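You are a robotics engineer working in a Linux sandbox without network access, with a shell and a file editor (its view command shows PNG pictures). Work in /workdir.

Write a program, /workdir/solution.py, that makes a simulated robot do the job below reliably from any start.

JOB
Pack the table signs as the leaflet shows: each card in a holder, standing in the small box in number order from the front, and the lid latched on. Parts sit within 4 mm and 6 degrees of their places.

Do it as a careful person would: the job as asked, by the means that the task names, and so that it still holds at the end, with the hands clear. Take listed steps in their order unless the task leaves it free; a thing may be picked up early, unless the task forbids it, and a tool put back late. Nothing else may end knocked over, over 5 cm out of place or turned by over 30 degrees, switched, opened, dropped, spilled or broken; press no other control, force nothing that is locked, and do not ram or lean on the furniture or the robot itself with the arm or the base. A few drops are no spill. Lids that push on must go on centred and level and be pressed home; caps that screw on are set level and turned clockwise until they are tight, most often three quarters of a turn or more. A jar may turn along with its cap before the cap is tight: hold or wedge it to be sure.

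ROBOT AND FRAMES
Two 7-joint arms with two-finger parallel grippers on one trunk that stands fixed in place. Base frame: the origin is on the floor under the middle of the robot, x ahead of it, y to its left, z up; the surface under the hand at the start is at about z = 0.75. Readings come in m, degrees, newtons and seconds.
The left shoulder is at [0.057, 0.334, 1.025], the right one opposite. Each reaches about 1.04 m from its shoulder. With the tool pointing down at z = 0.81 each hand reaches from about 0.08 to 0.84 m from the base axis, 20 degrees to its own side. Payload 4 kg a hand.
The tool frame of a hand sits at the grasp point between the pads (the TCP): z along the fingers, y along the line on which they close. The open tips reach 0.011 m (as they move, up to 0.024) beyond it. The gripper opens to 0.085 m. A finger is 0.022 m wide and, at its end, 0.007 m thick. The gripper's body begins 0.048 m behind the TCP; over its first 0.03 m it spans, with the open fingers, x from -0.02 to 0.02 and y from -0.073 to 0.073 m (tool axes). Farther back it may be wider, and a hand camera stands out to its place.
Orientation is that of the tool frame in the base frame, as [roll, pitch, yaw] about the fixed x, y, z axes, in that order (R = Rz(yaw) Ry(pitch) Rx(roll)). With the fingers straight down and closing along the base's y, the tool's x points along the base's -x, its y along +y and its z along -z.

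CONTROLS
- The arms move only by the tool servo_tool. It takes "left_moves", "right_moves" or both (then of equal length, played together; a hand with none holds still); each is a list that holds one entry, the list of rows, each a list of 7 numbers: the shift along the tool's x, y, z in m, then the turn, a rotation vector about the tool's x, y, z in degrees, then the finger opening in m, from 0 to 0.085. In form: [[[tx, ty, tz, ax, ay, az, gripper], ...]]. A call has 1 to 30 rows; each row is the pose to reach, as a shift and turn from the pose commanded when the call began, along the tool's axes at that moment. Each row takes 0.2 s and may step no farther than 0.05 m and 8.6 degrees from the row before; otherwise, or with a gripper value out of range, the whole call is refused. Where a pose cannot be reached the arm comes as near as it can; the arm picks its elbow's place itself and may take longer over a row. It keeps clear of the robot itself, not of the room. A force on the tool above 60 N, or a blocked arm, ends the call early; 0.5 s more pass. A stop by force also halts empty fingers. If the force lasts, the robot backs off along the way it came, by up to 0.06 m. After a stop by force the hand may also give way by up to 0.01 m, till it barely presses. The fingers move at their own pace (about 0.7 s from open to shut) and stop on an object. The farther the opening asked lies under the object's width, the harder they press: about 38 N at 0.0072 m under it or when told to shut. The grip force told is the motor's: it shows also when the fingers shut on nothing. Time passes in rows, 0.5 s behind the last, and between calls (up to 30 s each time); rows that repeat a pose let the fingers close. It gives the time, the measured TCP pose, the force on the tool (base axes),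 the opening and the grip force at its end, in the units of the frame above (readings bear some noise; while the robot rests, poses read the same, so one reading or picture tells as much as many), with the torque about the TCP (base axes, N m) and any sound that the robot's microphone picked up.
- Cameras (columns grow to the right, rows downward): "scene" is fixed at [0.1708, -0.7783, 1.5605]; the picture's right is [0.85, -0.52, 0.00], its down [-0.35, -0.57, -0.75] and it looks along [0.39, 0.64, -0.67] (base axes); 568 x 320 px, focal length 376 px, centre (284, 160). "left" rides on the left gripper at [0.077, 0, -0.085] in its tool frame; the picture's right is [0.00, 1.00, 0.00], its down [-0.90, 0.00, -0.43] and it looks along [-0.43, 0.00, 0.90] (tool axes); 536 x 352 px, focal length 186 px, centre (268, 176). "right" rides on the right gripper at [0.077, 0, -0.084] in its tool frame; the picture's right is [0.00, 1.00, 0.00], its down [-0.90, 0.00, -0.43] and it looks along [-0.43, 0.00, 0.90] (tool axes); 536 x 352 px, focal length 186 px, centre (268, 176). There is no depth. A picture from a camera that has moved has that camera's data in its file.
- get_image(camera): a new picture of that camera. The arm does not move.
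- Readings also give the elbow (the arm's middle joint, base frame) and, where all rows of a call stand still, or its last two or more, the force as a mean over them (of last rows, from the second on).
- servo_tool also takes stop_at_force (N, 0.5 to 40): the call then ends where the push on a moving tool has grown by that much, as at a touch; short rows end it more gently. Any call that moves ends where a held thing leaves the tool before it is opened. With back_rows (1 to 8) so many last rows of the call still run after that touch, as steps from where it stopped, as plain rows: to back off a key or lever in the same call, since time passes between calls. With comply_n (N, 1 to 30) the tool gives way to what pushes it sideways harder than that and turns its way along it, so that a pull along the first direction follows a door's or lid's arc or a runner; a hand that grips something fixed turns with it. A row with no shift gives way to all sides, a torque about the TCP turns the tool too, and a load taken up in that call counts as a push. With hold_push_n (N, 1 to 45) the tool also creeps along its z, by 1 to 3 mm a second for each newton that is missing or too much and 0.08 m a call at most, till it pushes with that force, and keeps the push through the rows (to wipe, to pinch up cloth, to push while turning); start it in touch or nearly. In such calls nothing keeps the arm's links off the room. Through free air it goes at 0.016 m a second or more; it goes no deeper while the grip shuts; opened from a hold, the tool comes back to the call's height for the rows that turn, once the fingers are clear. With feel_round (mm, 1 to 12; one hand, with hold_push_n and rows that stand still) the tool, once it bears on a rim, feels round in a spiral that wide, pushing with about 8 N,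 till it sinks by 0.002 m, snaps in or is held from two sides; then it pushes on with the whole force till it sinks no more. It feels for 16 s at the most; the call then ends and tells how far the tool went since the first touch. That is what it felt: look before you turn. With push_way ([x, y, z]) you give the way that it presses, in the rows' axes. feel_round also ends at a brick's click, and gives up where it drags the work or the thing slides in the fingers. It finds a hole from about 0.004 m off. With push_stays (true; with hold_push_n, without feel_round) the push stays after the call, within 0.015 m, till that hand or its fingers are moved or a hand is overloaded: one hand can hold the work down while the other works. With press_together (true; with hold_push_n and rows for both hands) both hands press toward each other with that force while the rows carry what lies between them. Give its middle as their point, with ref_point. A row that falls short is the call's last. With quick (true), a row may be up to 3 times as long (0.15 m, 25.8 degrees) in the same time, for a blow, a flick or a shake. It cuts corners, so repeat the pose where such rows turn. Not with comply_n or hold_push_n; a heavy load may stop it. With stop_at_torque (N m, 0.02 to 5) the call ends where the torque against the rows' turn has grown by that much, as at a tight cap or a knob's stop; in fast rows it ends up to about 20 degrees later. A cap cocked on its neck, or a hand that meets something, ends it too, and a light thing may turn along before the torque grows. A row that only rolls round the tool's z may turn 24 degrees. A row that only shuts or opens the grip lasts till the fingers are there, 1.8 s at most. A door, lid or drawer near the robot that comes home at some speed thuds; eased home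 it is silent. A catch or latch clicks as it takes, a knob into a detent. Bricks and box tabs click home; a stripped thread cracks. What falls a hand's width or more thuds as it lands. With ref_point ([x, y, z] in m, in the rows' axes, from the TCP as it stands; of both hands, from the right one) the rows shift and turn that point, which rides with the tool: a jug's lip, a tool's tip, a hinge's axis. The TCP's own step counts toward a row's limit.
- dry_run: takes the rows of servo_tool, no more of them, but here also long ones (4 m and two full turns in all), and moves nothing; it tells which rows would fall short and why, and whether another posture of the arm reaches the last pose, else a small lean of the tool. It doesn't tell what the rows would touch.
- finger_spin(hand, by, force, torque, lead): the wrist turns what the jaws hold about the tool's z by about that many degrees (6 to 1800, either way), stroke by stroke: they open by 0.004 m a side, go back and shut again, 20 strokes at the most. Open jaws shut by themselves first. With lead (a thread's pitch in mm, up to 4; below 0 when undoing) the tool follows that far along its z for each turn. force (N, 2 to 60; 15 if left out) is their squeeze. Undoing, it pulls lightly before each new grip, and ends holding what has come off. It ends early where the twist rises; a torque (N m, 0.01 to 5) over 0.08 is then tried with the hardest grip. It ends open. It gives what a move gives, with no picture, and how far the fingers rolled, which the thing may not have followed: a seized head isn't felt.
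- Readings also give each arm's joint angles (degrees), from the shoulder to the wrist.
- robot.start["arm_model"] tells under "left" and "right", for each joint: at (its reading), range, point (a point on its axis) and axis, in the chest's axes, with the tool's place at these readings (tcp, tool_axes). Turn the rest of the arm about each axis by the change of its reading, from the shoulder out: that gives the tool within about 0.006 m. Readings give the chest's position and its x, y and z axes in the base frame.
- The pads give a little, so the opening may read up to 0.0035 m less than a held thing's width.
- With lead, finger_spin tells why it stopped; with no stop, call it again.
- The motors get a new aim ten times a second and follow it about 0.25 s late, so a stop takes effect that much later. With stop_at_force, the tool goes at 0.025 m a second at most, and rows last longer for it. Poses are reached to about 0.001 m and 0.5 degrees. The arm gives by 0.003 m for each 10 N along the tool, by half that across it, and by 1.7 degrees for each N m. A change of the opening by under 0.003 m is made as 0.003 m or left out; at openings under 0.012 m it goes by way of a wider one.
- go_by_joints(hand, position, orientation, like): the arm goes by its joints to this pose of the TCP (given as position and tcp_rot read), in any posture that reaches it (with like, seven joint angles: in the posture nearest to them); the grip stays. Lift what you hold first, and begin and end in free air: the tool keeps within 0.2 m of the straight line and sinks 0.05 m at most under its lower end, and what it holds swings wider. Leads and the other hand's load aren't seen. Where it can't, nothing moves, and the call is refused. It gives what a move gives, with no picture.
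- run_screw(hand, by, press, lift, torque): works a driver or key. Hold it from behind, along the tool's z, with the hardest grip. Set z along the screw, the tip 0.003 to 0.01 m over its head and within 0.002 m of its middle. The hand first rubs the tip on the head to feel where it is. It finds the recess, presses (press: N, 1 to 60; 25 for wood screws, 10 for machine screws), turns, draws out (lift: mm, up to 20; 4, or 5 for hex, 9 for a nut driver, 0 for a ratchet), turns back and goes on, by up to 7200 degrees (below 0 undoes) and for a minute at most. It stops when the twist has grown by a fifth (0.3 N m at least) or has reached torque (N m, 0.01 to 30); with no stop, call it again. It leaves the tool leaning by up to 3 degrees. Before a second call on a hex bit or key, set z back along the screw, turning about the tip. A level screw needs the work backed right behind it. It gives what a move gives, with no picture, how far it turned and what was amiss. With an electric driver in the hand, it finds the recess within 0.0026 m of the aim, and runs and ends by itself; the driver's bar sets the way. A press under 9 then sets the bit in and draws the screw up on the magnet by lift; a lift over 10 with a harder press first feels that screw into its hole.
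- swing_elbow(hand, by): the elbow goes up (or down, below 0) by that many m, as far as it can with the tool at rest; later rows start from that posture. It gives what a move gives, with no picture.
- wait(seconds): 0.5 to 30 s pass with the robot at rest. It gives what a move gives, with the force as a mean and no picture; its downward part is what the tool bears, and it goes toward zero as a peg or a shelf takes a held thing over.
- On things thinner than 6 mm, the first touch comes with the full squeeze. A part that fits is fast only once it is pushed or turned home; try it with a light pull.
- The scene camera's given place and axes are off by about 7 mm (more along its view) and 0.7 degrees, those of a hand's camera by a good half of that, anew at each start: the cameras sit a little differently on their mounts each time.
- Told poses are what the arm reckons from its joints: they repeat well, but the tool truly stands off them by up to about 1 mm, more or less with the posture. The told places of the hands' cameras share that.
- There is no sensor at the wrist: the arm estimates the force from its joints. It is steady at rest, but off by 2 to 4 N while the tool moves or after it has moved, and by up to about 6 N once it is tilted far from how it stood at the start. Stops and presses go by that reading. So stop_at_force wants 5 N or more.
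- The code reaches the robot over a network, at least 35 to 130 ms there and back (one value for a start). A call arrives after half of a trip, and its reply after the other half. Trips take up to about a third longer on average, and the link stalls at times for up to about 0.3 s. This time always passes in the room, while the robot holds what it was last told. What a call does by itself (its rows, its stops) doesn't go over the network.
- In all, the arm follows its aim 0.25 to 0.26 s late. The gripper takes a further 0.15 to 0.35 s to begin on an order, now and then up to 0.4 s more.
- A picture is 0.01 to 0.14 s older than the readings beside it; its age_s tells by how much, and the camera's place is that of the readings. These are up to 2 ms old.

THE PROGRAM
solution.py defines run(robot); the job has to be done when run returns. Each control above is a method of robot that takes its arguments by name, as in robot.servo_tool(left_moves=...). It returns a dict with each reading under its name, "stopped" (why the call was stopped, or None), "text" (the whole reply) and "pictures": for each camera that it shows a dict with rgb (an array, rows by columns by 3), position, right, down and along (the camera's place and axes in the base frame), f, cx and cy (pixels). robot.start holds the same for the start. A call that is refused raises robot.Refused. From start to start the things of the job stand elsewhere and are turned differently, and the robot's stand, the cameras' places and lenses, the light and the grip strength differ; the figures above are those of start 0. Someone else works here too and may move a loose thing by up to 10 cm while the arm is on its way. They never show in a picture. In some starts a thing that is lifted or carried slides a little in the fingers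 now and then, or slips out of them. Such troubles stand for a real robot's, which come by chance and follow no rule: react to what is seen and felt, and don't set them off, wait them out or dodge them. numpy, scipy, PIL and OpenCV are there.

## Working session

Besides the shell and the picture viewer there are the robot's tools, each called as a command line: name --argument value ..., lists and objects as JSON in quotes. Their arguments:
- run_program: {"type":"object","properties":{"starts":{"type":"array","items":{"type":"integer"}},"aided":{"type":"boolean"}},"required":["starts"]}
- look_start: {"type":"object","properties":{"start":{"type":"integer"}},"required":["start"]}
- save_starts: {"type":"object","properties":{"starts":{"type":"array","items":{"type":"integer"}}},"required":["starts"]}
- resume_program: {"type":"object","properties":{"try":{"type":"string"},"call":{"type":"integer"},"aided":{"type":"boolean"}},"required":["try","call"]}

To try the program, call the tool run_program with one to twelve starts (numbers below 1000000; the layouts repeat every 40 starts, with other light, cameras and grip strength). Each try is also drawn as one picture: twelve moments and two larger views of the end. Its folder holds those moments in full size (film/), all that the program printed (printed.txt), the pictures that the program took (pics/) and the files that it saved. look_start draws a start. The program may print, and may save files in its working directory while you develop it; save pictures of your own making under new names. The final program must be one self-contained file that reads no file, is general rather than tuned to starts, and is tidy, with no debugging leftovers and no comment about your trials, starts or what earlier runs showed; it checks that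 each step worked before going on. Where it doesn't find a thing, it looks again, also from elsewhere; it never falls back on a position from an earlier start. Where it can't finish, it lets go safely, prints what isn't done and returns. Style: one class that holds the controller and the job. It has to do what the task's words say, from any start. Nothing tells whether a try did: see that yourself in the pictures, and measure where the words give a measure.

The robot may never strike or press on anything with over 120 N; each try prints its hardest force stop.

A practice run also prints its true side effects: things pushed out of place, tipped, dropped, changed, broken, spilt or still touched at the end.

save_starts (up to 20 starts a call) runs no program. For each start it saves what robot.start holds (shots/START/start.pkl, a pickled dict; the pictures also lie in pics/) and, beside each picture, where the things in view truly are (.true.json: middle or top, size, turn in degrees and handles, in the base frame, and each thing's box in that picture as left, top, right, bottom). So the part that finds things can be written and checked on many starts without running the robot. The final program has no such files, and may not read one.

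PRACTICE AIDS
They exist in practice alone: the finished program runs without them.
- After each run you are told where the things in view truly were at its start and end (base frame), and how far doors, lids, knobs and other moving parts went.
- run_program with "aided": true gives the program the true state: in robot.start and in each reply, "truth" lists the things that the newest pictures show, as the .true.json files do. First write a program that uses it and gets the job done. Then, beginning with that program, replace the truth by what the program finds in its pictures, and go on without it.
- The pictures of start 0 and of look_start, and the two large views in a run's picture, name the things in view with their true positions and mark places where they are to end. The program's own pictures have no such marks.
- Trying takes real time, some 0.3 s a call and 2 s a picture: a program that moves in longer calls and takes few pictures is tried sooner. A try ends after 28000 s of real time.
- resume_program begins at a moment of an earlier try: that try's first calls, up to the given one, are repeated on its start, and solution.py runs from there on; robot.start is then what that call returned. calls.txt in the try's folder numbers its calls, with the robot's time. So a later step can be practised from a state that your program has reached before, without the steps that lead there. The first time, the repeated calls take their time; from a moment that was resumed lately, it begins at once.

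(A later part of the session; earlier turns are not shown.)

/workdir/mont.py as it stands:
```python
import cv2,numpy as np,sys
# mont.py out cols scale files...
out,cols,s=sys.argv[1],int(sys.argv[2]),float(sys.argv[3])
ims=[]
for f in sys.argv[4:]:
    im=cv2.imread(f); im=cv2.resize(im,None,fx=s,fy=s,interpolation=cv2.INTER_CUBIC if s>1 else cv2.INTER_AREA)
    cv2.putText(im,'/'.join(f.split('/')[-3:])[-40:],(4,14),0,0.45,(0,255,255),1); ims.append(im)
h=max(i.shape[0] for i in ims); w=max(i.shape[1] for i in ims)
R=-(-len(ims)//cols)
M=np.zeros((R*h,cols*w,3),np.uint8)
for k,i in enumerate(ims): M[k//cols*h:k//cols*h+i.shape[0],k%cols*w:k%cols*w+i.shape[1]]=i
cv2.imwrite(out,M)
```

run_program --starts '[217,218,219,220,221,222,223,224,225,226,227,228]' --aided false

```text
start 217: the program ran to its end; ended at 471 s after 275 calls; force stops 0; side effects: none; picture: runs/129_start217/film.png
truly, at the start (base frame, m): small clear box middle [0.573, -0.167, 0.797], turned -75.0 degrees; lid with the black handle middle [0.595, -0.46, 0.769], turned -84.0 degrees; acrylic sign holder middle [0.477, 0.143, 0.781], turned -84.0 degrees; red table card middle [0.686, 0.276, 0.791], turned -10.0 degrees; acrylic sign holder middle [0.541, 0.088, 0.781], turned -90.0 degrees; yellow table card middle [0.676, 0.217, 0.791], turned -10.0 degrees; acrylic sign holder middle [0.611, 0.076, 0.781], turned -91.0 degrees; green table card middle [0.691, 0.305, 0.791], turned -10.0 degrees; acrylic sign holder middle [0.694, 0.073, 0.781], turned -109.0 degrees; blue table card middle [0.68, 0.243, 0.791], turned -10.0 degrees; left latch of the small box middle [0.543, -0.057, 0.81], turned to 158.0 degrees (shut 0.0, open 158.0); right latch of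 the small box middle [0.602, -0.276, 0.81], turned to 158.0 degrees (shut 0.0, open 158.0); marker pack middle [0.515, 0.385, 0.759], turned -3.0 degrees; card rack middle [0.683, 0.259, 0.76], turned -10.0 degrees
truly, at the end (base frame, m): small clear box middle [0.572, -0.167, 0.797], turned -75.0 degrees; lid with the black handle middle [0.572, -0.165, 0.85], turned -75.0 degrees; acrylic sign holder middle [0.553, -0.171, 0.785], turned -76.0 degrees; red table card middle [0.513, -0.181, 0.793], turned -75.0 degrees; acrylic sign holder middle [0.631, -0.151, 0.785], turned -75.0 degrees; yellow table card middle [0.553, -0.171, 0.793], turned -76.0 degrees; acrylic sign holder middle [0.513, -0.182, 0.785], turned -75.0 degrees; green table card middle [0.591, -0.16, 0.793], turned -75.0 degrees; acrylic sign holder middle [0.591, -0.161, 0.785], turned -75.0 degrees; blue table card middle [0.631, -0.15, 0.793], turned -75.0 degrees; brown kit box front wall middle [0.59, 0.54, 0.751], turned to -0.0 degrees (shut 90.0, open 0.0); right latch of the small box middle [0.6, -0.271, 0.84], turned to -0.0 degrees (shut 0.0, open 158.0); brown kit box middle [0.59, 0.663, 0.751], turned 0.0 degrees; red timer middle [0.665, 0.385, 0.759], turned -95.0 degrees; brown kit box right front ear middle [0.713, 0.541, 0.751], turned to -0.0 degrees (shut 90.0, open 0.0); brown kit box left back ear middle [0.467, 0.786, 0.751], turned to 0.0 degrees (shut 90.0, open 0.0)
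truly, parts that move: left latch of the small box turns from 0 (shut) to 158 (open) degrees: 158 at the start, -0 to 158 on the way, 0 at the end; right latch of the small box turns from 0 (shut) to 158 (open) degrees: 158 at the start, -0 to 158 on the way, -0 at the end; brown kit box inner wall turns from 90 (shut) to 0 (open) degrees: -0 at the start, -0 to -0 on the way, -0 at the end; brown kit box wall top turns from 90 (shut) to 0 (open) degrees: -0 at the start, -0 to -0 on the way, -0 at the end; brown kit box left front ear turns from 90 (shut) to 0 (open) degrees: -0 at the start, -0 to -0 on the way, -0 at the end; brown kit box front wall turns from 90 (shut) to 0 (open) degrees: -0 at the start, -0 to -0 on the way, -0 at the end; brown kit box left side turns from 90 (shut) to 0 (open) degrees: 0 at the start, 0 to 0 on the way, 0 at the end; brown kit box right front ear turns from 90 (shut) to 0 (open) degrees: -0 at the start, -0 to -0 on the way, -0 at the end
The signs are packed and latched in.

start 218: the program ran to its end; ended at 555 s after 310 calls; force stops 0; side effects: none; picture: runs/129_start218/film.png
truly, at the start (base frame, m): small clear box middle [0.609, -0.097, 0.797], turned -105.0 degrees; lid with the black handle middle [0.619, -0.389, 0.769], turned 112.0 degrees; acrylic sign holder middle [0.516, 0.153, 0.781], turned -76.0 degrees; red table card middle [0.754, 0.319, 0.791], turned -11.0 degrees; acrylic sign holder middle [0.601, 0.153, 0.781], turned -86.0 degrees; yellow table card middle [0.743, 0.26, 0.791], turned -11.0 degrees; acrylic sign holder middle [0.677, 0.129, 0.781], turned -95.0 degrees; green table card middle [0.759, 0.349, 0.791], turned -11.0 degrees; acrylic sign holder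 middle [0.808, 0.084, 0.781], turned -70.0 degrees; blue table card middle [0.748, 0.286, 0.791], turned -11.0 degrees; right latch of the small box middle [0.58, -0.207, 0.81], turned to 158.0 degrees (shut 0.0, open 158.0); left latch of the small box middle [0.639, 0.012, 0.81], turned to 158.0 degrees (shut 0.0, open 158.0); brown kit box left front ear middle [0.517, 0.591, 0.751], turned to -0.0 degrees (shut 90.0, open 0.0)
truly, at the end (base frame, m): small clear box middle [0.608, -0.096, 0.797], turned -105.0 degrees; lid with the black handle middle [0.609, -0.095, 0.85], turned 75.0 degrees; acrylic sign holder middle [0.589, -0.089, 0.785], turned -105.0 degrees; red table card middle [0.55, -0.079, 0.793], turned -105.0 degrees; acrylic sign holder middle [0.667, -0.112, 0.785], turned -106.0 degrees; yellow table card middle [0.589, -0.089, 0.793], turned -105.0 degrees; acrylic sign holder middle [0.55, -0.08, 0.785], turned -105.0 degrees; green table card middle [0.628, -0.1, 0.793], turned -105.0 degrees; acrylic sign holder middle [0.628, -0.1, 0.785], turned -105.0 degrees; blue table card middle [0.668, -0.112, 0.793], turned -106.0 degrees; marker pack middle [0.565, 0.435, 0.759], turned -3.0 degrees; brown kit box left front ear middle [0.517, 0.591, 0.751], turned to -0.0 degrees (shut 90.0, open 0.0); brown kit box inner wall middle [0.64, 0.531, 0.751], turned to -0.0 degrees (shut 90.0, open 0.0); brown kit box wall top middle [0.64, 0.56, 0.751], turned to -0.0 degrees (shut 90.0, open 0.0); brown kit box front wall middle [0.64, 0.59, 0.751], turned to -0.0 degrees (shut 90.0, open 0.0); brown kit box left side middle [0.517, 0.713, 0.751], turned to 0.0 degrees (shut 90.0, open 0.0)
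truly, parts that move: right latch of the small box turns from 0 (shut) to 158 (open) degrees: 158 at the start, -0 to 158 on the way, 0 at the end; left latch of the small box turns from 0 (shut) to 158 (open) degrees: 158 at the start, -0 to 158 on the way, 0 at the end; brown kit box left front ear turns from 90 (shut) to 0 (open) degrees: -0 at the start, -0 to -0 on the way, -0 at the end; brown kit box left side turns from 90 (shut) to 0 (open) degrees: 0 at the start, 0 to 0 on the way, 0 at the end; brown kit box inner wall turns from 90 (shut) to 0 (open) degrees: -0 at the start, -0 to -0 on the way, -0 at the end; brown kit box wall top turns from 90 (shut) to 0 (open) degrees: -0 at the start, -0 to -0 on the way, -0 at the end; brown kit box front wall turns from 90 (shut) to 0 (open) degrees: -0 at the start, -0 to -0 on the way, -0 at the end; brown kit box right front ear turns from 90 (shut) to 0 (open) degrees: -0 at the start, -0 to -0 on the way, -0 at the end
The signs are packed and latched in.

start 219: the program ran to its end; ended at 707 s after 362 calls; force stops 0; side effects: none; picture: runs/129_start219/film.png
truly, at the start (base frame, m): small clear box middle [0.698, -0.028, 0.797], turned -90.0 degrees; lid with the black handle middle [0.7, -0.315, 0.769], turned 11.0 degrees; acrylic sign holder middle [0.605, 0.18, 0.781], turned 77.0 degrees; red table card middle [0.646, 0.377, 0.791], turned 15.0 degrees; acrylic sign holder middle [0.687, 0.199, 0.781], turned -97.0 degrees; yellow table card middle [0.662, 0.319, 0.791], turned 15.0 degrees; acrylic sign holder middle [0.775, 0.23, 0.781], turned -97.0 degrees; green table card middle [0.638, 0.406, 0.791], turned 15.0 degrees; acrylic sign holder middle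 [0.953, 0.12, 0.781], turned -66.0 degrees; blue table card middle [0.655, 0.345, 0.791], turned 15.0 degrees; card rack middle [0.651, 0.361, 0.76], turned 15.0 degrees; left latch of the small box middle [0.697, 0.085, 0.81], turned to 158.0 degrees (shut 0.0, open 158.0); right latch of the small box middle [0.699, -0.142, 0.81], turned to 158.0 degrees (shut 0.0, open 158.0); marker pack middle [0.665, 0.485, 0.759], turned -3.0 degrees
truly, at the end (base frame, m): small clear box middle [0.699, -0.028, 0.797], turned -90.0 degrees; lid with the black handle middle [0.7, -0.028, 0.85], turned 91.0 degrees; acrylic sign holder middle [0.678, -0.028, 0.785], turned 90.0 degrees; red table card middle [0.637, -0.028, 0.793], turned -90.0 degrees; acrylic sign holder middle [0.759, -0.028, 0.785], turned -90.0 degrees; yellow table card middle [0.678, -0.027, 0.793], turned -90.0 degrees; acrylic sign holder middle [0.637, -0.029, 0.785], turned -90.0 degrees; green table card middle [0.719, -0.028, 0.793], turned -90.0 degrees; acrylic sign holder middle [0.719, -0.029, 0.785], turned -90.0 degrees; blue table card middle [0.759, -0.028, 0.793], turned -90.0 degrees; marker pack middle [0.665, 0.485, 0.759], turned -3.0 degrees; brown kit box left front ear middle [0.617, 0.641, 0.751], turned to -0.0 degrees (shut 90.0, open 0.0); card rack middle [0.648, 0.372, 0.76], turned 15.0 degrees; brown kit box inner wall middle [0.74, 0.581, 0.751], turned to -0.0 degrees (shut 90.0, open 0.0); brown kit box wall top middle [0.74, 0.61, 0.751], turned to -0.0 degrees (shut 90.0, open 0.0); brown kit box left side middle [0.617, 0.763, 0.751], turned to 0.0 degrees (shut 90.0, open 0.0)
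truly, parts that move: left latch of the small box turns from 0 (shut) to 158 (open) degrees: 158 at the start, -0 to 158 on the way, 0 at the end; right latch of the small box turns from 0 (shut) to 158 (open) degrees: 158 at the start, -0 to 158 on the way, 0 at the end; brown kit box left front ear turns from 90 (shut) to 0 (open) degrees: -0 at the start, -0 to -0 on the way, -0 at the end; brown kit box inner wall turns from 90 (shut) to 0 (open) degrees: -0 at the start, -0 to -0 on the way, -0 at the end; brown kit box wall top turns from 90 (shut) to 0 (open) degrees: -0 at the start, -0 to -0 on the way, -0 at the end; brown kit box left side turns from 90 (shut) to 0 (open) degrees: 0 at the start, 0 to 0 on the way, 0 at the end
Trouble: there is no room to put the holder down.
The signs are packed and latched in.

start 220: the program ran to its end; ended at 564 s after 314 calls; force stops 0; side effects: none; picture: runs/129_start220/film.png
truly, at the start (base frame, m): small clear box middle [0.668, -0.178, 0.797], turned -89.0 degrees; lid with the black handle middle [0.654, -0.496, 0.769], turned -128.0 degrees; acrylic sign holder middle [0.551, 0.102, 0.781], turned 115.0 degrees; red table card middle [0.746, 0.229, 0.791], turned -7.0 degrees; acrylic sign holder middle [0.646, 0.052, 0.781], turned -95.0 degrees; yellow table card middle [0.738, 0.17, 0.791], turned -7.0 degrees; acrylic sign holder middle [0.721, 0.033, 0.781], turned -98.0 degrees; green table card middle [0.75, 0.259, 0.791], turned -7.0 degrees; acrylic sign holder middle [0.916, -0.062, 0.781], turned -86.0 degrees; blue table card middle [0.742, 0.196, 0.791], turned -7.0 degrees; right latch of the small box middle [0.669, -0.291, 0.81], turned to 158.0 degrees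 (shut 0.0, open 158.0); left latch of the small box middle [0.666, -0.064, 0.81], turned to 158.0 degrees (shut 0.0, open 158.0); marker pack middle [0.615, 0.335, 0.759], turned -3.0 degrees; card rack middle [0.744, 0.213, 0.76], turned -7.0 degrees; red timer middle [0.765, 0.335, 0.759], turned -95.0 degrees; brown kit box inner wall middle [0.69, 0.431, 0.751], turned to -0.0 degrees (shut 90.0, open 0.0)
truly, at the end (base frame, m): small clear box middle [0.669, -0.178, 0.797], turned -89.0 degrees; lid with the black handle middle [0.668, -0.178, 0.85], turned -89.0 degrees; acrylic sign holder middle [0.648, -0.178, 0.785], turned 91.0 degrees; red table card middle [0.607, -0.179, 0.793], turned -90.0 degrees; acrylic sign holder middle [0.73, -0.178, 0.785], turned -90.0 degrees; yellow table card middle [0.648, -0.178, 0.793], turned -89.0 degrees; acrylic sign holder middle [0.607, -0.179, 0.785], turned -90.0 degrees; green table card middle [0.688, -0.177, 0.793], turned -90.0 degrees; acrylic sign holder middle [0.689, -0.177, 0.785], turned -90.0 degrees; blue table card middle [0.73, -0.177, 0.793], turned -90.0 degrees; marker pack middle [0.615, 0.335, 0.759], turned -3.0 degrees; right latch of the small box middle [0.67, -0.285, 0.84], turned to 0.0 degrees (shut 0.0, open 158.0); brown kit box middle [0.69, 0.613, 0.751], turned 0.0 degrees; brown kit box back wall middle [0.69, 0.736, 0.751], turned to -0.0 degrees (shut 90.0, open 0.0)
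truly, parts that move: right latch of the small box turns from 0 (shut) to 158 (open) degrees: 158 at the start, -0 to 158 on the way, 0 at the end; left latch of the small box turns from 0 (shut) to 158 (open) degrees: 158 at the start, -0 to 158 on the way, 0 at the end; brown kit box inner wall turns from 90 (shut) to 0 (open) degrees: -0 at the start, -0 to -0 on the way, -0 at the end; brown kit box left front ear turns from 90 (shut) to 0 (open) degrees: -0 at the start, -0 to -0 on the way, -0 at the end; brown kit box wall top turns from 90 (shut) to 0 (open) degrees: -0 at the start, -0 to -0 on the way, -0 at the end; brown kit box front wall turns from 90 (shut) to 0 (open) degrees: -0 at the start, -0 to -0 on the way, -0 at the end; brown kit box left side turns from 90 (shut) to 0 (open) degrees: 0 at the start, 0 to 0 on the way, 0 at the end; brown kit box right front ear turns from 90 (shut) to 0 (open) degrees: -0 at the start, -0 to -0 on the way, -0 at the end
Trouble: the holder has been moved.
The signs are packed and latched in.

start 221: the program ran to its end; ended at 628 s after 349 calls; force stops 0; side effects: none; picture: runs/129_start221/film.png
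truly, at the start (base frame, m): small clear box middle [0.66, -0.203, 0.797], turned -97.0 degrees; lid with the black handle middle [0.651, -0.478, 0.769], turned -9.0 degrees; acrylic sign holder middle [0.546, 0.025, 0.781], turned -86.0 degrees; red table card middle [0.756, 0.229, 0.791], turned -22.0 degrees; acrylic sign holder middle [0.622, 0.032, 0.781], turned 99.0 degrees; yellow table card middle [0.734, 0.174, 0.791], turned -22.0 degrees; acrylic sign holder middle [0.713, 0.032, 0.781], turned -100.0 degrees; green table card middle [0.767, 0.257, 0.791], turned -22.0 degrees; acrylic sign holder middle [0.833, 0.032, 0.781], turned -70.0 degrees; blue table card middle [0.743, 0.198, 0.791], turned -22.0 degrees; right latch of the small box middle [0.646, -0.316, 0.81], turned to 158.0 degrees (shut 0.0, open 158.0); brown kit box left side middle [0.567, 0.613, 0.751], turned to 0.0 degrees (shut 90.0, open 0.0); brown kit box left front ear middle [0.567, 0.491, 0.751], turned to -0.0 degrees (shut 90.0, open 0.0); left latch of the small box middle [0.674, -0.09, 0.81], turned to 158.0 degrees (shut 0.0, open 158.0)
truly, at the end (base frame, m): small clear box middle [0.661, -0.203, 0.797], turned -97.0 degrees; lid with the black handle middle [0.661, -0.202, 0.85], turned 83.0 degrees; acrylic sign holder middle [0.641, -0.2, 0.785], turned -98.0 degrees; red table card middle [0.6, -0.194, 0.793], turned -97.0 degrees; acrylic sign holder middle [0.722, -0.21, 0.785], turned 83.0 degrees; yellow table card middle [0.64, -0.199, 0.793], turned -98.0 degrees; acrylic sign holder middle [0.6, -0.194, 0.785], turned -97.0 degrees; green table card middle [0.681, -0.205, 0.793], turned -97.0 degrees; acrylic sign holder middle [0.681, -0.205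, 0.785], turned -97.0 degrees; blue table card middle [0.722, -0.21, 0.793], turned -97.0 degrees; right latch of the small box middle [0.647, -0.309, 0.84], turned to -0.0 degrees (shut 0.0, open 158.0); marker pack middle [0.615, 0.335, 0.759], turned -3.0 degrees; red timer middle [0.765, 0.335, 0.759], turned -95.0 degrees
truly, parts that move: right latch of the small box turns from 0 (shut) to 158 (open) degrees: 158 at the start, -0 to 158 on the way, -0 at the end; brown kit box left side turns from 90 (shut) to 0 (open) degrees: 0 at the start, 0 to 0 on the way, 0 at the end; brown kit box left front ear turns from 90 (shut) to 0 (open) degrees: -0 at the start, -0 to -0 on the way, -0 at the end; left latch of the small box turns from 0 (shut) to 158 (open) degrees: 158 at the start, -0 to 158 on the way, -0 at the end; brown kit box left back ear turns from 90 (shut) to 0 (open) degrees: 0 at the start, 0 to 0 on the way, 0 at the end; brown kit box wall top turns from 90 (shut) to 0 (open) degrees: -0 at the start, -0 to -0 on the way, -0 at the end; brown kit box front wall turns from 90 (shut) to 0 (open) degrees: -0 at the start, -0 to -0 on the way, -0 at the end; brown kit box inner wall turns from 90 (shut) to 0 (open) degrees: -0 at the start, -0 to -0 on the way, -0 at the end
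The green card met the edge of its holder.
The signs are packed and latched in.

start 222: the program ran to its end; ended at 668 s after 360 calls; force stops 0; side effects: none; picture: runs/129_start222/film.png
truly, at the start (base frame, m): small clear box middle [0.699, -0.247, 0.797], turned -91.0 degrees; lid with the black handle middle [0.662, -0.536, 0.769], turned 20.0 degrees; acrylic sign holder middle [0.551, 0.027, 0.781], turned -98.0 degrees; red table card middle [0.727, 0.172, 0.791], turned -20.0 degrees; acrylic sign holder middle [0.651, -0.04, 0.781], turned 94.0 degrees; yellow table card middle [0.707, 0.116, 0.791], turned -20.0 degrees; acrylic sign holder middle [0.728, -0.038, 0.781], turned 90.0 degrees; green table card middle [0.737, 0.2, 0.791], turned -20.0 degrees; acrylic sign holder middle [0.884, -0.118, 0.781], turned -95.0 degrees; blue table card middle [0.716, 0.14, 0.791], turned -20.0 degrees; brown kit box left side middle [0.567, 0.563, 0.751], turned to 0.0 degrees (shut 90.0, open 0.0); brown kit box left back ear middle [0.567, 0.686, 0.751], turned to 0.0 degrees (shut 90.0, open 0.0); brown kit box left front ear middle [0.567, 0.441, 0.751], turned to -0.0 degrees (shut 90.0, open 0.0); brown kit box middle [0.69, 0.563, 0.751], turned 0.0 degrees; brown kit box left lid wing middle [0.577, 0.808, 0.751], turned to 0.0 degrees (shut 90.0, open 0.0); brown kit box back wall middle [0.69, 0.686, 0.751], turned to -0.0 degrees (shut 90.0, open 0.0)
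truly, at the end (base frame, m): small clear box middle [0.698, -0.239, 0.797], turned -91.0 degrees; lid with the black handle middle [0.697, -0.239, 0.85], turned 90.0 degrees; acrylic sign holder middle [0.677, -0.24, 0.785], turned -91.0 degrees; red table card middle [0.637, -0.239, 0.793], turned -91.0 degrees; acrylic sign holder middle [0.759, -0.242, 0.785], turned 89.0 degrees; yellow table card middle [0.677, -0.241, 0.793], turned -91.0 degrees; acrylic sign holder middle [0.637, -0.239, 0.785], turned 89.0 degrees; green table card middle [0.719, -0.242, 0.793], turned -92.0 degrees; acrylic sign holder middle [0.718, -0.241, 0.785], turned -92.0 degrees; blue table card middle [0.759, -0.242, 0.793], turned -91.0 degrees; brown kit box left front ear middle [0.567, 0.441, 0.751], turned to -0.0 degrees (shut 90.0, open 0.0); brown kit box left side middle [0.567, 0.563, 0.751], turned to 0.0 degrees (shut 90.0, open 0.0); right latch of the small box middle [0.695, -0.347, 0.84], turned to -0.0 degrees (shut 0.0, open 158.0); brown kit box front wall middle [0.69, 0.44, 0.751], turned to -0.0 degrees (shut 90.0, open 0.0); brown kit box middle [0.69, 0.563, 0.751], turned 0.0 degrees; marker pack middle [0.615, 0.285, 0.759], turned -3.0 degrees
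truly, parts that move: brown kit box left side turns from 90 (shut) to 0 (open) degrees: 0 at the start, 0 to 0 on the way, 0 at the end; brown kit box left back ear turns from 90 (shut) to 0 (open) degrees: 0 at the start, 0 to 0 on the way, 0 at the end; brown kit box left front ear turns from 90 (shut) to 0 (open) degrees: -0 at the start, -0 to -0 on the way, -0 at the end; brown kit box left lid wing turns from 90 (shut) to 0 (open) degrees: 0 at the start, 0 to 0 on the way, 0 at the end; brown kit box back wall turns from 90 (shut) to 0 (open) degrees: -0 at the start, -0 to -0 on the way, -0 at the end; brown kit box front wall turns from 90 (shut) to 0 (open) degrees: -0 at the start, -0 to -0 on the way, -0 at the end; brown kit box wall top turns from 90 (shut) to 0 (open) degrees: -0 at the start, -0 to -0 on the way, -0 at the end; brown kit box inner wall turns from 90 (shut) to 0 (open) degrees: -0 at the start, -0 to -0 on the way, -0 at the end
The yellow card met the edge of its holder.
The signs are packed and latched in.

start 223: the program ran to its end; ended at 526 s after 307 calls; force stops 0; side effects: none; picture: runs/129_start223/film.png
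truly, at the start (base frame, m): small clear box middle [0.568, -0.044, 0.797], turned -89.0 degrees; lid with the black handle middle [0.594, -0.287, 0.769], turned -94.0 degrees; acrylic sign holder middle [0.473, 0.172, 0.781], turned -87.0 degrees; red table card middle [0.634, 0.391, 0.791], turned 8.0 degrees; acrylic sign holder middle [0.549, 0.173, 0.781], turned -91.0 degrees; yellow table card middle [0.643, 0.331, 0.791], turned 8.0 degrees; acrylic sign holder middle [0.612, 0.197, 0.781], turned -90.0 degrees; green table card middle [0.63, 0.42, 0.791], turned 8.0 degrees; acrylic sign holder middle [0.702, 0.194, 0.781], turned -59.0 degrees; blue table card middle [0.639, 0.357, 0.791], turned 8.0 degrees; right latch of the small box middle [0.569, -0.157, 0.81], turned to 158.0 degrees (shut 0.0, open 158.0); left latch of the small box middle [0.566, 0.07, 0.81], turned to 158.0 degrees (shut 0.0, open 158.0); marker pack middle [0.515, 0.485, 0.759], turned -3.0 degrees; card rack middle [0.636, 0.374, 0.76], turned 8.0 degrees; red timer middle [0.665, 0.485, 0.759], turned -95.0 degrees; table sign leaflet middle [0.801, -0.182, 0.895], turned -92.0 degrees
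truly, at the end (base frame, m): small clear box middle [0.569, -0.044, 0.797], turned -89.0 degrees; lid with the black handle middle [0.571, -0.044, 0.85], turned -89.0 degrees; acrylic sign holder middle [0.548, -0.043, 0.785], turned -89.0 degrees; red table card middle [0.508, -0.044, 0.793], turned -89.0 degrees; acrylic sign holder middle [0.63, -0.042, 0.785], turned -89.0 degrees; yellow table card middle [0.549, -0.042, 0.793], turned -89.0 degrees; acrylic sign holder middle [0.508, -0.044, 0.785], turned -89.0 degrees; green table card middle [0.589, -0.043, 0.793], turned -89.0 degrees; acrylic sign holder middle [0.589, -0.043, 0.785], turned -89.0 degrees; blue table card middle [0.63, -0.043, 0.793], turned -89.0 degrees; marker pack middle [0.515, 0.485, 0.759], turned -3.0 degrees; brown kit box left front ear middle [0.467, 0.641, 0.751], turned to -0.0 degrees (shut 90.0, open 0.0); brown kit box inner wall middle [0.59, 0.581, 0.751], turned to -0.0 degrees (shut 90.0, open 0.0); brown kit box wall top middle [0.59, 0.61, 0.751], turned to -0.0 degrees (shut 90.0, open 0.0); brown kit box front wall middle [0.59, 0.64, 0.751], turned to -0.0 degrees (shut 90.0, open 0.0); red timer middle [0.665, 0.485, 0.759], turned -95.0 degrees
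truly, parts that move: right latch of the small box turns from 0 (shut) to 158 (open) degrees: 158 at the start, -0 to 158 on the way, 0 at the end; left latch of the small box turns from 0 (shut) to 158 (open) degrees: 158 at the start, -0 to 158 on the way, 0 at the end; brown kit box inner wall turns from 90 (shut) to 0 (open) degrees: -0 at the start, -0 to -0 on the way, -0 at the end; brown kit box left front ear turns from 90 (shut) to 0 (open) degrees: -0 at the start, -0 to -0 on the way, -0 at the end; brown kit box wall top turns from 90 (shut) to 0 (open) degrees: -0 at the start, -0 to -0 on the way, -0 at the end; brown kit box front wall turns from 90 (shut) to 0 (open) degrees: -0 at the start, -0 to -0 on the way, -0 at the end; brown kit box right front ear turns from 90 (shut) to 0 (open) degrees: -0 at the start, -0 to -0 on the way, -0 at the end; brown kit box left side turns from 90 (shut) to 0 (open) degrees: 0 at the start, 0 to 0 on the way, 0 at the end
The signs are packed and latched in.

start 224: the program ran to its end; ended at 470 s after 281 calls; force stops 0; side effects: none; picture: runs/129_start224/film.png
truly, at the start (base frame, m): small clear box middle [0.662, -0.168, 0.797], turned -88.0 degrees; lid with the black handle middle [0.674, -0.471, 0.769], turned 37.0 degrees; acrylic sign holder middle [0.557, 0.044, 0.781], turned -74.0 degrees; red table card middle [0.681, 0.223, 0.791], turned -11.0 degrees; acrylic sign holder middle [0.645, 0.044, 0.781], turned -81.0 degrees; yellow table card middle [0.67, 0.164, 0.791], turned -11.0 degrees; acrylic sign holder middle [0.727, 0.045, 0.781], turned -87.0 degrees; green table card middle [0.687, 0.253, 0.791], turned -11.0 degrees; acrylic sign holder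 middle [0.812, 0.036, 0.781], turned -85.0 degrees; blue table card middle [0.675, 0.19, 0.791], turned -11.0 degrees; right latch of the small box middle [0.666, -0.281, 0.81], turned to 158.0 degrees (shut 0.0, open 158.0); left latch of the small box middle [0.658, -0.054, 0.81], turned to 158.0 degrees (shut 0.0, open 158.0); brown kit box left side middle [0.567, 0.613, 0.751], turned to 0.0 degrees (shut 90.0, open 0.0); brown kit box left front ear middle [0.567, 0.491, 0.751], turned to -0.0 degrees (shut 90.0, open 0.0); brown kit box left back ear middle [0.567, 0.736, 0.751], turned to 0.0 degrees (shut 90.0, open 0.0)
truly, at the end (base frame, m): small clear box middle [0.663, -0.168, 0.797], turned -88.0 degrees; lid with the black handle middle [0.663, -0.169, 0.85], turned 92.0 degrees; acrylic sign holder middle [0.642, -0.168, 0.785], turned -88.0 degrees; red table card middle [0.602, -0.171, 0.793], turned -88.0 degrees; acrylic sign holder middle [0.724, -0.166, 0.785], turned -88.0 degrees; yellow table card middle [0.641, -0.168, 0.793], turned -88.0 degrees; acrylic sign holder middle [0.602, -0.171, 0.785], turned -88.0 degrees; green table card middle [0.682, -0.168, 0.793], turned -88.0 degrees; acrylic sign holder middle [0.682, -0.168, 0.785], turned -88.0 degrees; blue table card middle [0.723, -0.166, 0.793], turned -88.0 degrees; brown kit box left side middle [0.567, 0.613, 0.751], turned to 0.0 degrees (shut 90.0, open 0.0); marker pack middle [0.615, 0.335, 0.759], turned -3.0 degrees; right latch of the small box middle [0.667, -0.276, 0.84], turned to -0.0 degrees (shut 0.0, open 158.0); brown kit box front wall middle [0.69, 0.49, 0.751], turned to -0.0 degrees (shut 90.0, open 0.0); brown kit box wall top middle [0.69, 0.46, 0.751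], turned to -0.0 degrees (shut 90.0, open 0.0); brown kit box inner wall middle [0.69, 0.431, 0.751], turned to -0.0 degrees (shut 90.0, open 0.0)
truly, parts that move: right latch of the small box turns from 0 (shut) to 158 (open) degrees: 158 at the start, -0 to 158 on the way, -0 at the end; left latch of the small box turns from 0 (shut) to 158 (open) degrees: 158 at the start, -0 to 158 on the way, -0 at the end; brown kit box left side turns from 90 (shut) to 0 (open) degrees: 0 at the start, 0 to 0 on the way, 0 at the end; brown kit box left front ear turns from 90 (shut) to 0 (open) degrees: -0 at the start, -0 to -0 on the way, -0 at the end; brown kit box left back ear turns from 90 (shut) to 0 (open) degrees: 0 at the start, 0 to 0 on the way, 0 at the end; brown kit box front wall turns from 90 (shut) to 0 (open) degrees: -0 at the start, -0 to -0 on the way, -0 at the end; brown kit box inner wall turns from 90 (shut) to 0 (open) degrees: -0 at the start, -0 to -0 on the way, -0 at the end; brown kit box wall top turns from 90 (shut) to 0 (open) degrees: -0 at the start, -0 to -0 on the way, -0 at the end
The signs are packed and latched in.

start 225: the program ran to its end; ended at 475 s after 276 calls; force stops 0; side effects: none; picture: runs/129_start225/film.png
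truly, at the start (base frame, m): small clear box middle [0.599, -0.182, 0.797], turned -78.0 degrees; lid with the black handle middle [0.615, -0.458, 0.769], turned -105.0 degrees; acrylic sign holder middle [0.516, 0.044, 0.781], turned -86.0 degrees; red table card middle [0.559, 0.223, 0.791], turned 0.0 degrees; acrylic sign holder middle [0.596, 0.048, 0.781], turned -92.0 degrees; yellow table card middle [0.559, 0.163, 0.791], turned 0.0 degrees; acrylic sign holder middle [0.676, 0.059, 0.781], turned -90.0 degrees; green table card middle [0.559, 0.253, 0.791], turned 0.0 degrees; acrylic sign holder middle [0.791, -0.02, 0.781], turned -82.0 degrees; blue table card middle [0.559, 0.189, 0.791], turned 0.0 degrees; card rack middle [0.559, 0.206, 0.76], turned 0.0 degrees; left latch of the small box middle [0.576, -0.071, 0.81], turned to 158.0 degrees (shut 0.0, open 158.0); right latch of the small box middle [0.621, -0.293, 0.81], turned to 158.0 degrees (shut 0.0, open 158.0); marker pack middle [0.565, 0.335, 0.759], turned -3.0 degrees
truly, at the end (base frame, m): small clear box middle [0.599, -0.183, 0.797], turned -78.0 degrees; lid with the black handle middle [0.599, -0.182, 0.85], turned -78.0 degrees; acrylic sign holder middle [0.579, -0.188, 0.785], turned -78.0 degrees; red table card middle [0.54, -0.197, 0.793], turned -78.0 degrees; acrylic sign holder middle [0.66, -0.171, 0.785], turned -79.0 degrees; yellow table card middle [0.579, -0.188, 0.793], turned -78.0 degrees; acrylic sign holder middle [0.54, -0.196, 0.785], turned -78.0 degrees; green table card middle [0.62, -0.179, 0.793], turned -78.0 degrees; acrylic sign holder middle [0.619, -0.178, 0.785], turned -78.0 degrees; blue table card middle [0.66, -0.171, 0.793], turned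 -79.0 degrees; brown kit box left front ear middle [0.517, 0.491, 0.751], turned to -0.0 degrees (shut 90.0, open 0.0); brown kit box left side middle [0.517, 0.613, 0.751], turned to 0.0 degrees (shut 90.0, open 0.0); marker pack middle [0.565, 0.335, 0.759], turned -3.0 degrees; right latch of the small box middle [0.621, -0.288, 0.84], turned to -0.0 degrees (shut 0.0, open 158.0); brown kit box front wall middle [0.64, 0.49, 0.751], turned to -0.0 degrees (shut 90.0, open 0.0); brown kit box wall top middle [0.64, 0.46, 0.751], turned to -0.0 degrees (shut 90.0, open 0.0)
truly, parts that move: left latch of the small box turns from 0 (shut) to 158 (open) degrees: 158 at the start, -0 to 158 on the way, 0 at the end; right latch of the small box turns from 0 (shut) to 158 (open) degrees: 158 at the start, -0 to 158 on the way, -0 at the end; brown kit box inner wall turns from 90 (shut) to 0 (open) degrees: -0 at the start, -0 to -0 on the way, -0 at the end; brown kit box wall top turns from 90 (shut) to 0 (open) degrees: -0 at the start, -0 to -0 on the way, -0 at the end; brown kit box left front ear turns from 90 (shut) to 0 (open) degrees: -0 at the start, -0 to -0 on the way, -0 at the end; brown kit box left side turns from 90 (shut) to 0 (open) degrees: 0 at the start, 0 to 0 on the way, 0 at the end; brown kit box front wall turns from 90 (shut) to 0 (open) degrees: -0 at the start, -0 to -0 on the way, -0 at the end
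The signs are packed and latched in.

start 226: the program ran to its end; ended at 613 s after 337 calls; force stops 0; side effects: none; picture: runs/129_start226/film.png
truly, at the start (base frame, m): small clear box middle [0.595, -0.185, 0.797], turned -94.0 degrees; lid with the black handle middle [0.619, -0.502, 0.769], turned 76.0 degrees; acrylic sign holder middle [0.516, 0.04, 0.781], turned -91.0 degrees; red table card middle [0.671, 0.238, 0.791], turned -9.0 degrees; acrylic sign holder middle [0.588, 0.055, 0.781], turned -105.0 degrees; yellow table card middle [0.661, 0.179, 0.791], turned -9.0 degrees; acrylic sign holder middle [0.678, 0.043, 0.781], turned -86.0 degrees; green table card middle [0.675, 0.268, 0.791], turned -9.0 degrees; acrylic sign holder middle [0.842, -0.056, 0.781], turned -62.0 degrees; blue table card middle [0.665, 0.205, 0.791], turned -9.0 degrees; right latch of the small box middle [0.587, -0.299, 0.81], turned to 158.0 degrees (shut 0.0, open 158.0); left latch of the small box middle [0.604, -0.072, 0.81], turned to 158.0 degrees (shut 0.0, open 158.0); card rack middle [0.668, 0.222, 0.76], turned -9.0 degrees; marker pack middle [0.565, 0.335, 0.759], turned -3.0 degrees
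truly, at the end (base frame, m): small clear box middle [0.595, -0.186, 0.797], turned -95.0 degrees; lid with the black handle middle [0.594, -0.185, 0.85], turned 85.0 degrees; acrylic sign holder middle [0.574, -0.183, 0.785], turned -95.0 degrees; red table card middle [0.534, -0.181, 0.793], turned -95.0 degrees; acrylic sign holder middle [0.656, -0.19, 0.785], turned -95.0 degrees; yellow table card middle [0.575, -0.183, 0.793], turned -95.0 degrees; acrylic sign holder middle [0.534, -0.18, 0.785], turned -95.0 degrees; green table card middle [0.616, -0.187, 0.793], turned -95.0 degrees; acrylic sign holder middle [0.616, -0.187, 0.785], turned -95.0 degrees; blue table card middle [0.656, -0.19, 0.793], turned -95.0 degrees; right latch of the small box middle [0.586, -0.293, 0.84], turned to 0.0 degrees (shut 0.0, open 158.0); marker pack middle [0.565, 0.336, 0.759], turned -2.0 degrees; brown kit box front wall middle [0.64, 0.49, 0.751], turned to -0.0 degrees (shut 90.0, open 0.0); brown kit box wall top middle [0.64, 0.46, 0.751], turned to -0.0 degrees (shut 90.0, open 0.0); brown kit box inner wall middle [0.64, 0.431, 0.751], turned to -0.0 degrees (shut 90.0, open 0.0); brown kit box middle [0.64, 0.613, 0.751], turned 0.0 degrees
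truly, parts that move: right latch of the small box turns from 0 (shut) to 158 (open) degrees: 158 at the start, -0 to 158 on the way, 0 at the end; left latch of the small box turns from 0 (shut) to 158 (open) degrees: 158 at the start, -0 to 158 on the way, -0 at the end; brown kit box inner wall turns from 90 (shut) to 0 (open) degrees: -0 at the start, -0 to -0 on the way, -0 at the end; brown kit box wall top turns from 90 (shut) to 0 (open) degrees: -0 at the start, -0 to -0 on the way, -0 at the end; brown kit box left front ear turns from 90 (shut) to 0 (open) degrees: -0 at the start, -0 to -0 on the way, -0 at the end; brown kit box front wall turns from 90 (shut) to 0 (open) degrees: -0 at the start, -0 to -0 on the way, -0 at the end; brown kit box left side turns from 90 (shut) to 0 (open) degrees: 0 at the start, 0 to 0 on the way, 0 at the end
Trouble: the left hand lost what it held.
Trouble: the left hand lost what it held.
The signs are packed and latched in.

start 227: the program ran to its end; ended at 609 s after 330 calls; force stops 0; side effects: none; picture: runs/129_start227/film.png
truly, at the start (base frame, m): small clear box middle [0.583, -0.199, 0.797], turned -89.0 degrees; lid with the black handle middle [0.562, -0.475, 0.769], turned 72.0 degrees; acrylic sign holder middle [0.467, 0.013, 0.781], turned -97.0 degrees; red table card middle [0.717, 0.219, 0.791], turned 6.0 degrees; acrylic sign holder middle [0.543, 0.05, 0.781], turned -100.0 degrees; yellow table card middle [0.723, 0.16, 0.791], turned 6.0 degrees; acrylic sign holder middle [0.629, 0.044, 0.781], turned -89.0 degrees; green table card middle [0.713, 0.249, 0.791], turned 6.0 degrees; acrylic sign holder middle [0.723, 0.028, 0.781], turned -74.0 degrees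; blue table card middle [0.721, 0.186, 0.791], turned 6.0 degrees; right latch of the small box middle [0.585, -0.312, 0.81], turned to 158.0 degrees (shut 0.0, open 158.0); left latch of the small box middle [0.581, -0.085, 0.81], turned to 158.0 degrees (shut 0.0, open 158.0); table sign leaflet middle [0.794, -0.409, 0.895], turned -87.0 degrees; marker pack middle [0.515, 0.335, 0.759], turned -3.0 degrees
truly, at the end (base frame, m): small clear box middle [0.584, -0.199, 0.797], turned -89.0 degrees; lid with the black handle middle [0.585, -0.198, 0.85], turned 92.0 degrees; acrylic sign holder middle [0.564, -0.198, 0.785], turned -89.0 degrees; red table card middle [0.522, -0.2, 0.793], turned -89.0 degrees; acrylic sign holder middle [0.645, -0.199, 0.785], turned -90.0 degrees; yellow table card middle [0.564, -0.197, 0.793], turned -89.0 degrees; acrylic sign holder middle [0.523, -0.201, 0.785], turned -89.0 degrees; green table card middle [0.603, -0.197, 0.793], turned -89.0 degrees; acrylic sign holder middle [0.603, -0.197, 0.785], turned -89.0 degrees; blue table card middle [0.645, -0.2, 0.793], turned -90.0 degrees; brown kit box left front ear middle [0.467, 0.491, 0.751], turned to -0.0 degrees (shut 90.0, open 0.0); brown kit box left side middle [0.467, 0.613, 0.751], turned to 0.0 degrees (shut 90.0, open 0.0); right latch of the small box middle [0.586, -0.306, 0.84], turned to 0.0 degrees (shut 0.0, open 158.0); brown kit box front wall middle [0.59, 0.49, 0.751], turned to -0.0 degrees (shut 90.0, open 0.0); brown kit box wall top middle [0.59, 0.46, 0.751], turned to -0.0 degrees (shut 90.0, open 0.0); marker pack middle [0.515, 0.335, 0.759], turned -3.0 degrees
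truly, parts that move: right latch of the small box turns from 0 (shut) to 158 (open) degrees: 158 at the start, -0 to 158 on the way, 0 at the end; left latch of the small box turns from 0 (shut) to 158 (open) degrees: 158 at the start, -0 to 158 on the way, 0 at the end; brown kit box inner wall turns from 90 (shut) to 0 (open) degrees: -0 at the start, -0 to -0 on the way, -0 at the end; brown kit box wall top turns from 90 (shut) to 0 (open) degrees: -0 at the start, -0 to -0 on the way, -0 at the end; brown kit box left front ear turns from 90 (shut) to 0 (open) degrees: -0 at the start, -0 to -0 on the way, -0 at the end; brown kit box left side turns from 90 (shut) to 0 (open) degrees: 0 at the start, 0 to 0 on the way, 0 at the end; brown kit box front wall turns from 90 (shut) to 0 (open) degrees: -0 at the start, -0 to -0 on the way, -0 at the end; brown kit box right front ear turns from 90 (shut) to 0 (open) degrees: -0 at the start, -0 to -0 on the way, -0 at the end
Trouble: the left hand lost what it held.
The green card met the edge of its holder.
The green card met the edge of its holder.
The signs are packed and latched in.

start 228: the program ran to its end; ended at 544 s after 303 calls; force stops 0; side effects: none; picture: runs/129_start228/film.png
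truly, at the start (base frame, m): small clear box middle [0.621, -0.169, 0.797], turned -97.0 degrees; lid with the black handle middle [0.6, -0.433, 0.769], turned -179.0 degrees; acrylic sign holder middle [0.489, 0.063, 0.781], turned -90.0 degrees; red table card middle [0.655, 0.27, 0.791], turned -13.0 degrees; acrylic sign holder middle [0.6, 0.056, 0.781], turned -84.0 degrees; yellow table card middle [0.642, 0.211, 0.791], turned -13.0 degrees; acrylic sign holder middle [0.669, 0.063, 0.781], turned -95.0 degrees; green table card middle [0.662, 0.299, 0.791], turned -13.0 degrees; acrylic sign holder middle [0.854, 0.038, 0.781], turned -78.0 degrees; blue table card middle [0.648, 0.237, 0.791], turned -13.0 degrees; right latch of the small box middle [0.607, -0.282, 0.81], turned to 158.0 degrees (shut 0.0, open 158.0); left latch of the small box middle [0.635, -0.057, 0.81], turned to 158.0 degrees (shut 0.0, open 158.0); marker pack middle [0.565, 0.385, 0.759], turned -3.0 degrees; card rack middle [0.651, 0.253, 0.76], turned -13.0 degrees; table sign leaflet middle [0.841, -0.358, 0.895], turned -91.0 degrees
truly, at the end (base frame, m): small clear box middle [0.622, -0.171, 0.797], turned -97.0 degrees; lid with the black handle middle [0.622, -0.17, 0.85], turned -97.0 degrees; acrylic sign holder middle [0.602, -0.168, 0.785], turned -98.0 degrees; red table card middle [0.562, -0.165, 0.793], turned -97.0 degrees; acrylic sign holder middle [0.683, -0.179, 0.785], turned -97.0 degrees; yellow table card middle [0.602, -0.168, 0.793], turned -98.0 degrees; acrylic sign holder middle [0.561, -0.164, 0.785], turned -97.0 degrees; green table card middle [0.642, -0.171, 0.793], turned -97.0 degrees; acrylic sign holder middle [0.642, -0.172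, 0.785], turned -97.0 degrees; blue table card middle [0.683, -0.178, 0.793], turned -97.0 degrees; right latch of the small box middle [0.609, -0.277, 0.84], turned to 0.0 degrees (shut 0.0, open 158.0); brown kit box front wall middle [0.64, 0.54, 0.751], turned to -0.0 degrees (shut 90.0, open 0.0); brown kit box middle [0.64, 0.663, 0.751], turned 0.0 degrees; brown kit box back wall middle [0.64, 0.786, 0.751], turned to -0.0 degrees (shut 90.0, open 0.0); table sign leaflet middle [0.841, -0.358, 0.895], turned -91.0 degrees; brown kit box right side middle [0.763, 0.663, 0.751], turned to 0.0 degrees (shut 90.0, open 0.0)
truly, parts that move: right latch of the small box turns from 0 (shut) to 158 (open) degrees: 158 at the start, -0 to 158 on the way, 0 at the end; left latch of the small box turns from 0 (shut) to 158 (open) degrees: 158 at the start, -0 to 158 on the way, 0 at the end; brown kit box inner wall turns from 90 (shut) to 0 (open) degrees: -0 at the start, -0 to -0 on the way, -0 at the end; brown kit box left front ear turns from 90 (shut) to 0 (open) degrees: -0 at the start, -0 to -0 on the way, -0 at the end; brown kit box left side turns from 90 (shut) to 0 (open) degrees: 0 at the start, 0 to 0 on the way, 0 at the end; brown kit box wall top turns from 90 (shut) to 0 (open) degrees: -0 at the start, -0 to -0 on the way, -0 at the end; brown kit box front wall turns from 90 (shut) to 0 (open) degrees: -0 at the start, -0 to -0 on the way, -0 at the end; brown kit box right front ear turns from 90 (shut) to 0 (open) degrees: -0 at the start, -0 to -0 on the way, -0 at the end
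Trouble: the holder is not where it was seen.
The blue card met the edge of its holder.
The signs are packed and latched in.
```

```bash
cd /workdir; python - <<'E'
import numpy as np
# start: box x y yaw | lid | red yellow green blue cards | holders in the same order (mm, degrees; from the reply)
D={217:"572 -167 -75|572 -165 -75|513 -181 -75,553 -171 -76,591 -160 -75,631 -150 -75|513 -182 -75,553 -171 -76,591 -161 -75,631 -151 -75",
218:"608 -96 -105|609 -95 75|550 -79 -105,589 -89 -105,628 -100 -105,668 -112 -106|550 -80 -105,589 -89 -105,628 -100 -105,667 -112 -106",
219:"699 -28 -90|700 -28 91|637 -28 -90,678 -27 -90,719 -28 -90,759 -28 -90|637 -29 -90,678 -28 90,719 -29 -90,759 -28 -90",
220:"669 -178 -89|668 -178 -89|607 -179 -90,648 -178 -89,688 -177 -90,730 -177 -90|607 -179 -90,648 -178 91,689 -177 -90,730 -178 -90",
221:"661 -203 -97|661 -202 83|600 -194 -97,640 -199 -98,681 -205 -97,722 -210 -97|600 -194 -97,641 -200 -98,681 -205 -97,722 -210 83",
222:"698 -239 -91|697 -239 90|637 -239 -91,677 -241 -91,719 -242 -92,759 -242 -91|637 -239 89,677 -240 -91,718 -241 -92,759 -242 89",
223:"569 -44 -89|571 -44 -89|508 -44 -89,549 -42 -89,589 -43 -89,630 -43 -89|508 -44 -89,548 -43 -89,589 -43 -89,630 -42 -89",
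224:"663 -168 -88|663 -169 92|602 -171 -88,641 -168 -88,682 -168 -88,723 -166 -88|602 -171 -88,642 -168 -88,682 -168 -88,724 -166 -88",
225:"599 -183 -78|599 -182 -78|540 -197 -78,579 -188 -78,620 -179 -78,660 -171 -79|540 -196 -78,579 -188 -78,619 -178 -78,660 -171 -79",
226:"595 -186 -95|594 -185 85|534 -181 -95,575 -183 -95,616 -187 -95,656 -190 -95|534 -180 -95,574 -183 -95,616 -187 -95,656 -190 -95",
227:"584 -199 -89|585 -198 92|522 -200 -89,564 -197 -89,603 -197 -89,645 -200 -90|523 -201 -89,564 -198 -89,603 -197 -89,645 -199 -90",
228:"622 -171 -97|622 -170 -97|562 -165 -97,602 -168 -98,642 -171 -97,683 -178 -97|561 -164 -97,602 -168 -98,642 -172 -97,683 -179 -97"}
for k,s in D.items():
    P=np.array([p.split() for p in s.replace('|',',').split(',')],float); b=P[0]; a=np.radians(b[2]+90)
    want=b[:2]+np.outer([0]+[-61.5,-20.5,20.5,61.5]*2,[np.cos(a),np.sin(a)])
    e=np.linalg.norm(P[1:,:2]-want,axis=1); r=abs((P[1:,2]-b[2]+90)%180-90)
    print(k,'lid %.1f cards %.1f holders %.1f mm, turn %.0f deg'%(e[0],e[1:5].max(),e[5:].max(),r.max()))
E
ls runs/129_start222/pics | grep png | tail -4; tail -1 runs/129_start222/calls.txt; R=runs/129_start222/pics; python mont.py /tmp/m.png 3 0.8 $(ls $R/*.png | tail -3)
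```

```text
217 lid 2.0 cards 2.0 holders 1.5 mm, turn 1 deg
218 lid 1.4 cards 1.9 holders 1.9 mm, turn 1 deg
219 lid 1.0 cards 1.5 holders 1.5 mm, turn 1 deg
220 lid 1.0 cards 1.6 holders 1.2 mm, turn 1 deg
221 lid 1.0 cards 1.6 holders 1.5 mm, turn 1 deg
222 lid 1.0 cards 2.7 holders 2.0 mm, turn 1 deg
223 lid 2.0 cards 2.4 holders 1.4 mm, turn 0 deg
224 lid 1.0 cards 1.7 holders 1.7 mm, turn 0 deg
225 lid 1.0 cards 1.7 holders 1.2 mm, turn 1 deg
226 lid 1.4 cards 1.4 holders 1.4 mm, turn 0 deg
227 lid 1.4 cards 2.4 holders 2.2 mm, turn 1 deg
228 lid 1.0 cards 2.5 holders 1.5 mm, turn 1 deg
395_right.png
397_right.png
399_right.png
401_left.png
360 667.5 s servo_tool
```

View /tmp/m.png

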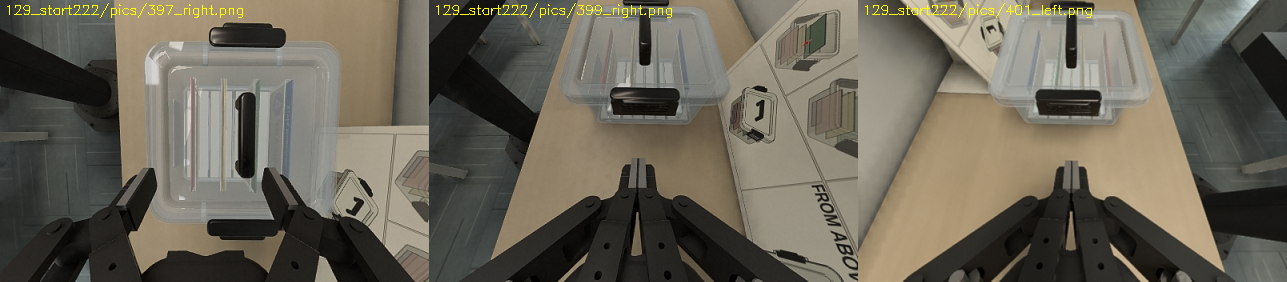

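```bash
cd /workdir; tail -7 runs/129_start222/calls.txt; cat > solution.py <<'E'
def run(robot):
    reply = robot.get_image(camera="left")
    print([(t["name"], t.get("now")) for t in reply["truth"] if "latch" in t["name"]])
E
grep get_image runs/129_start222/calls.txt | tail -1
```

```text
354 652.2 s get_image
355 657.7 s servo_tool
356 657.8 s get_image
357 658.9 s servo_tool
358 662.9 s servo_tool
359 663.9 s servo_tool
360 667.5 s servo_tool
356 657.8 s get_image
```

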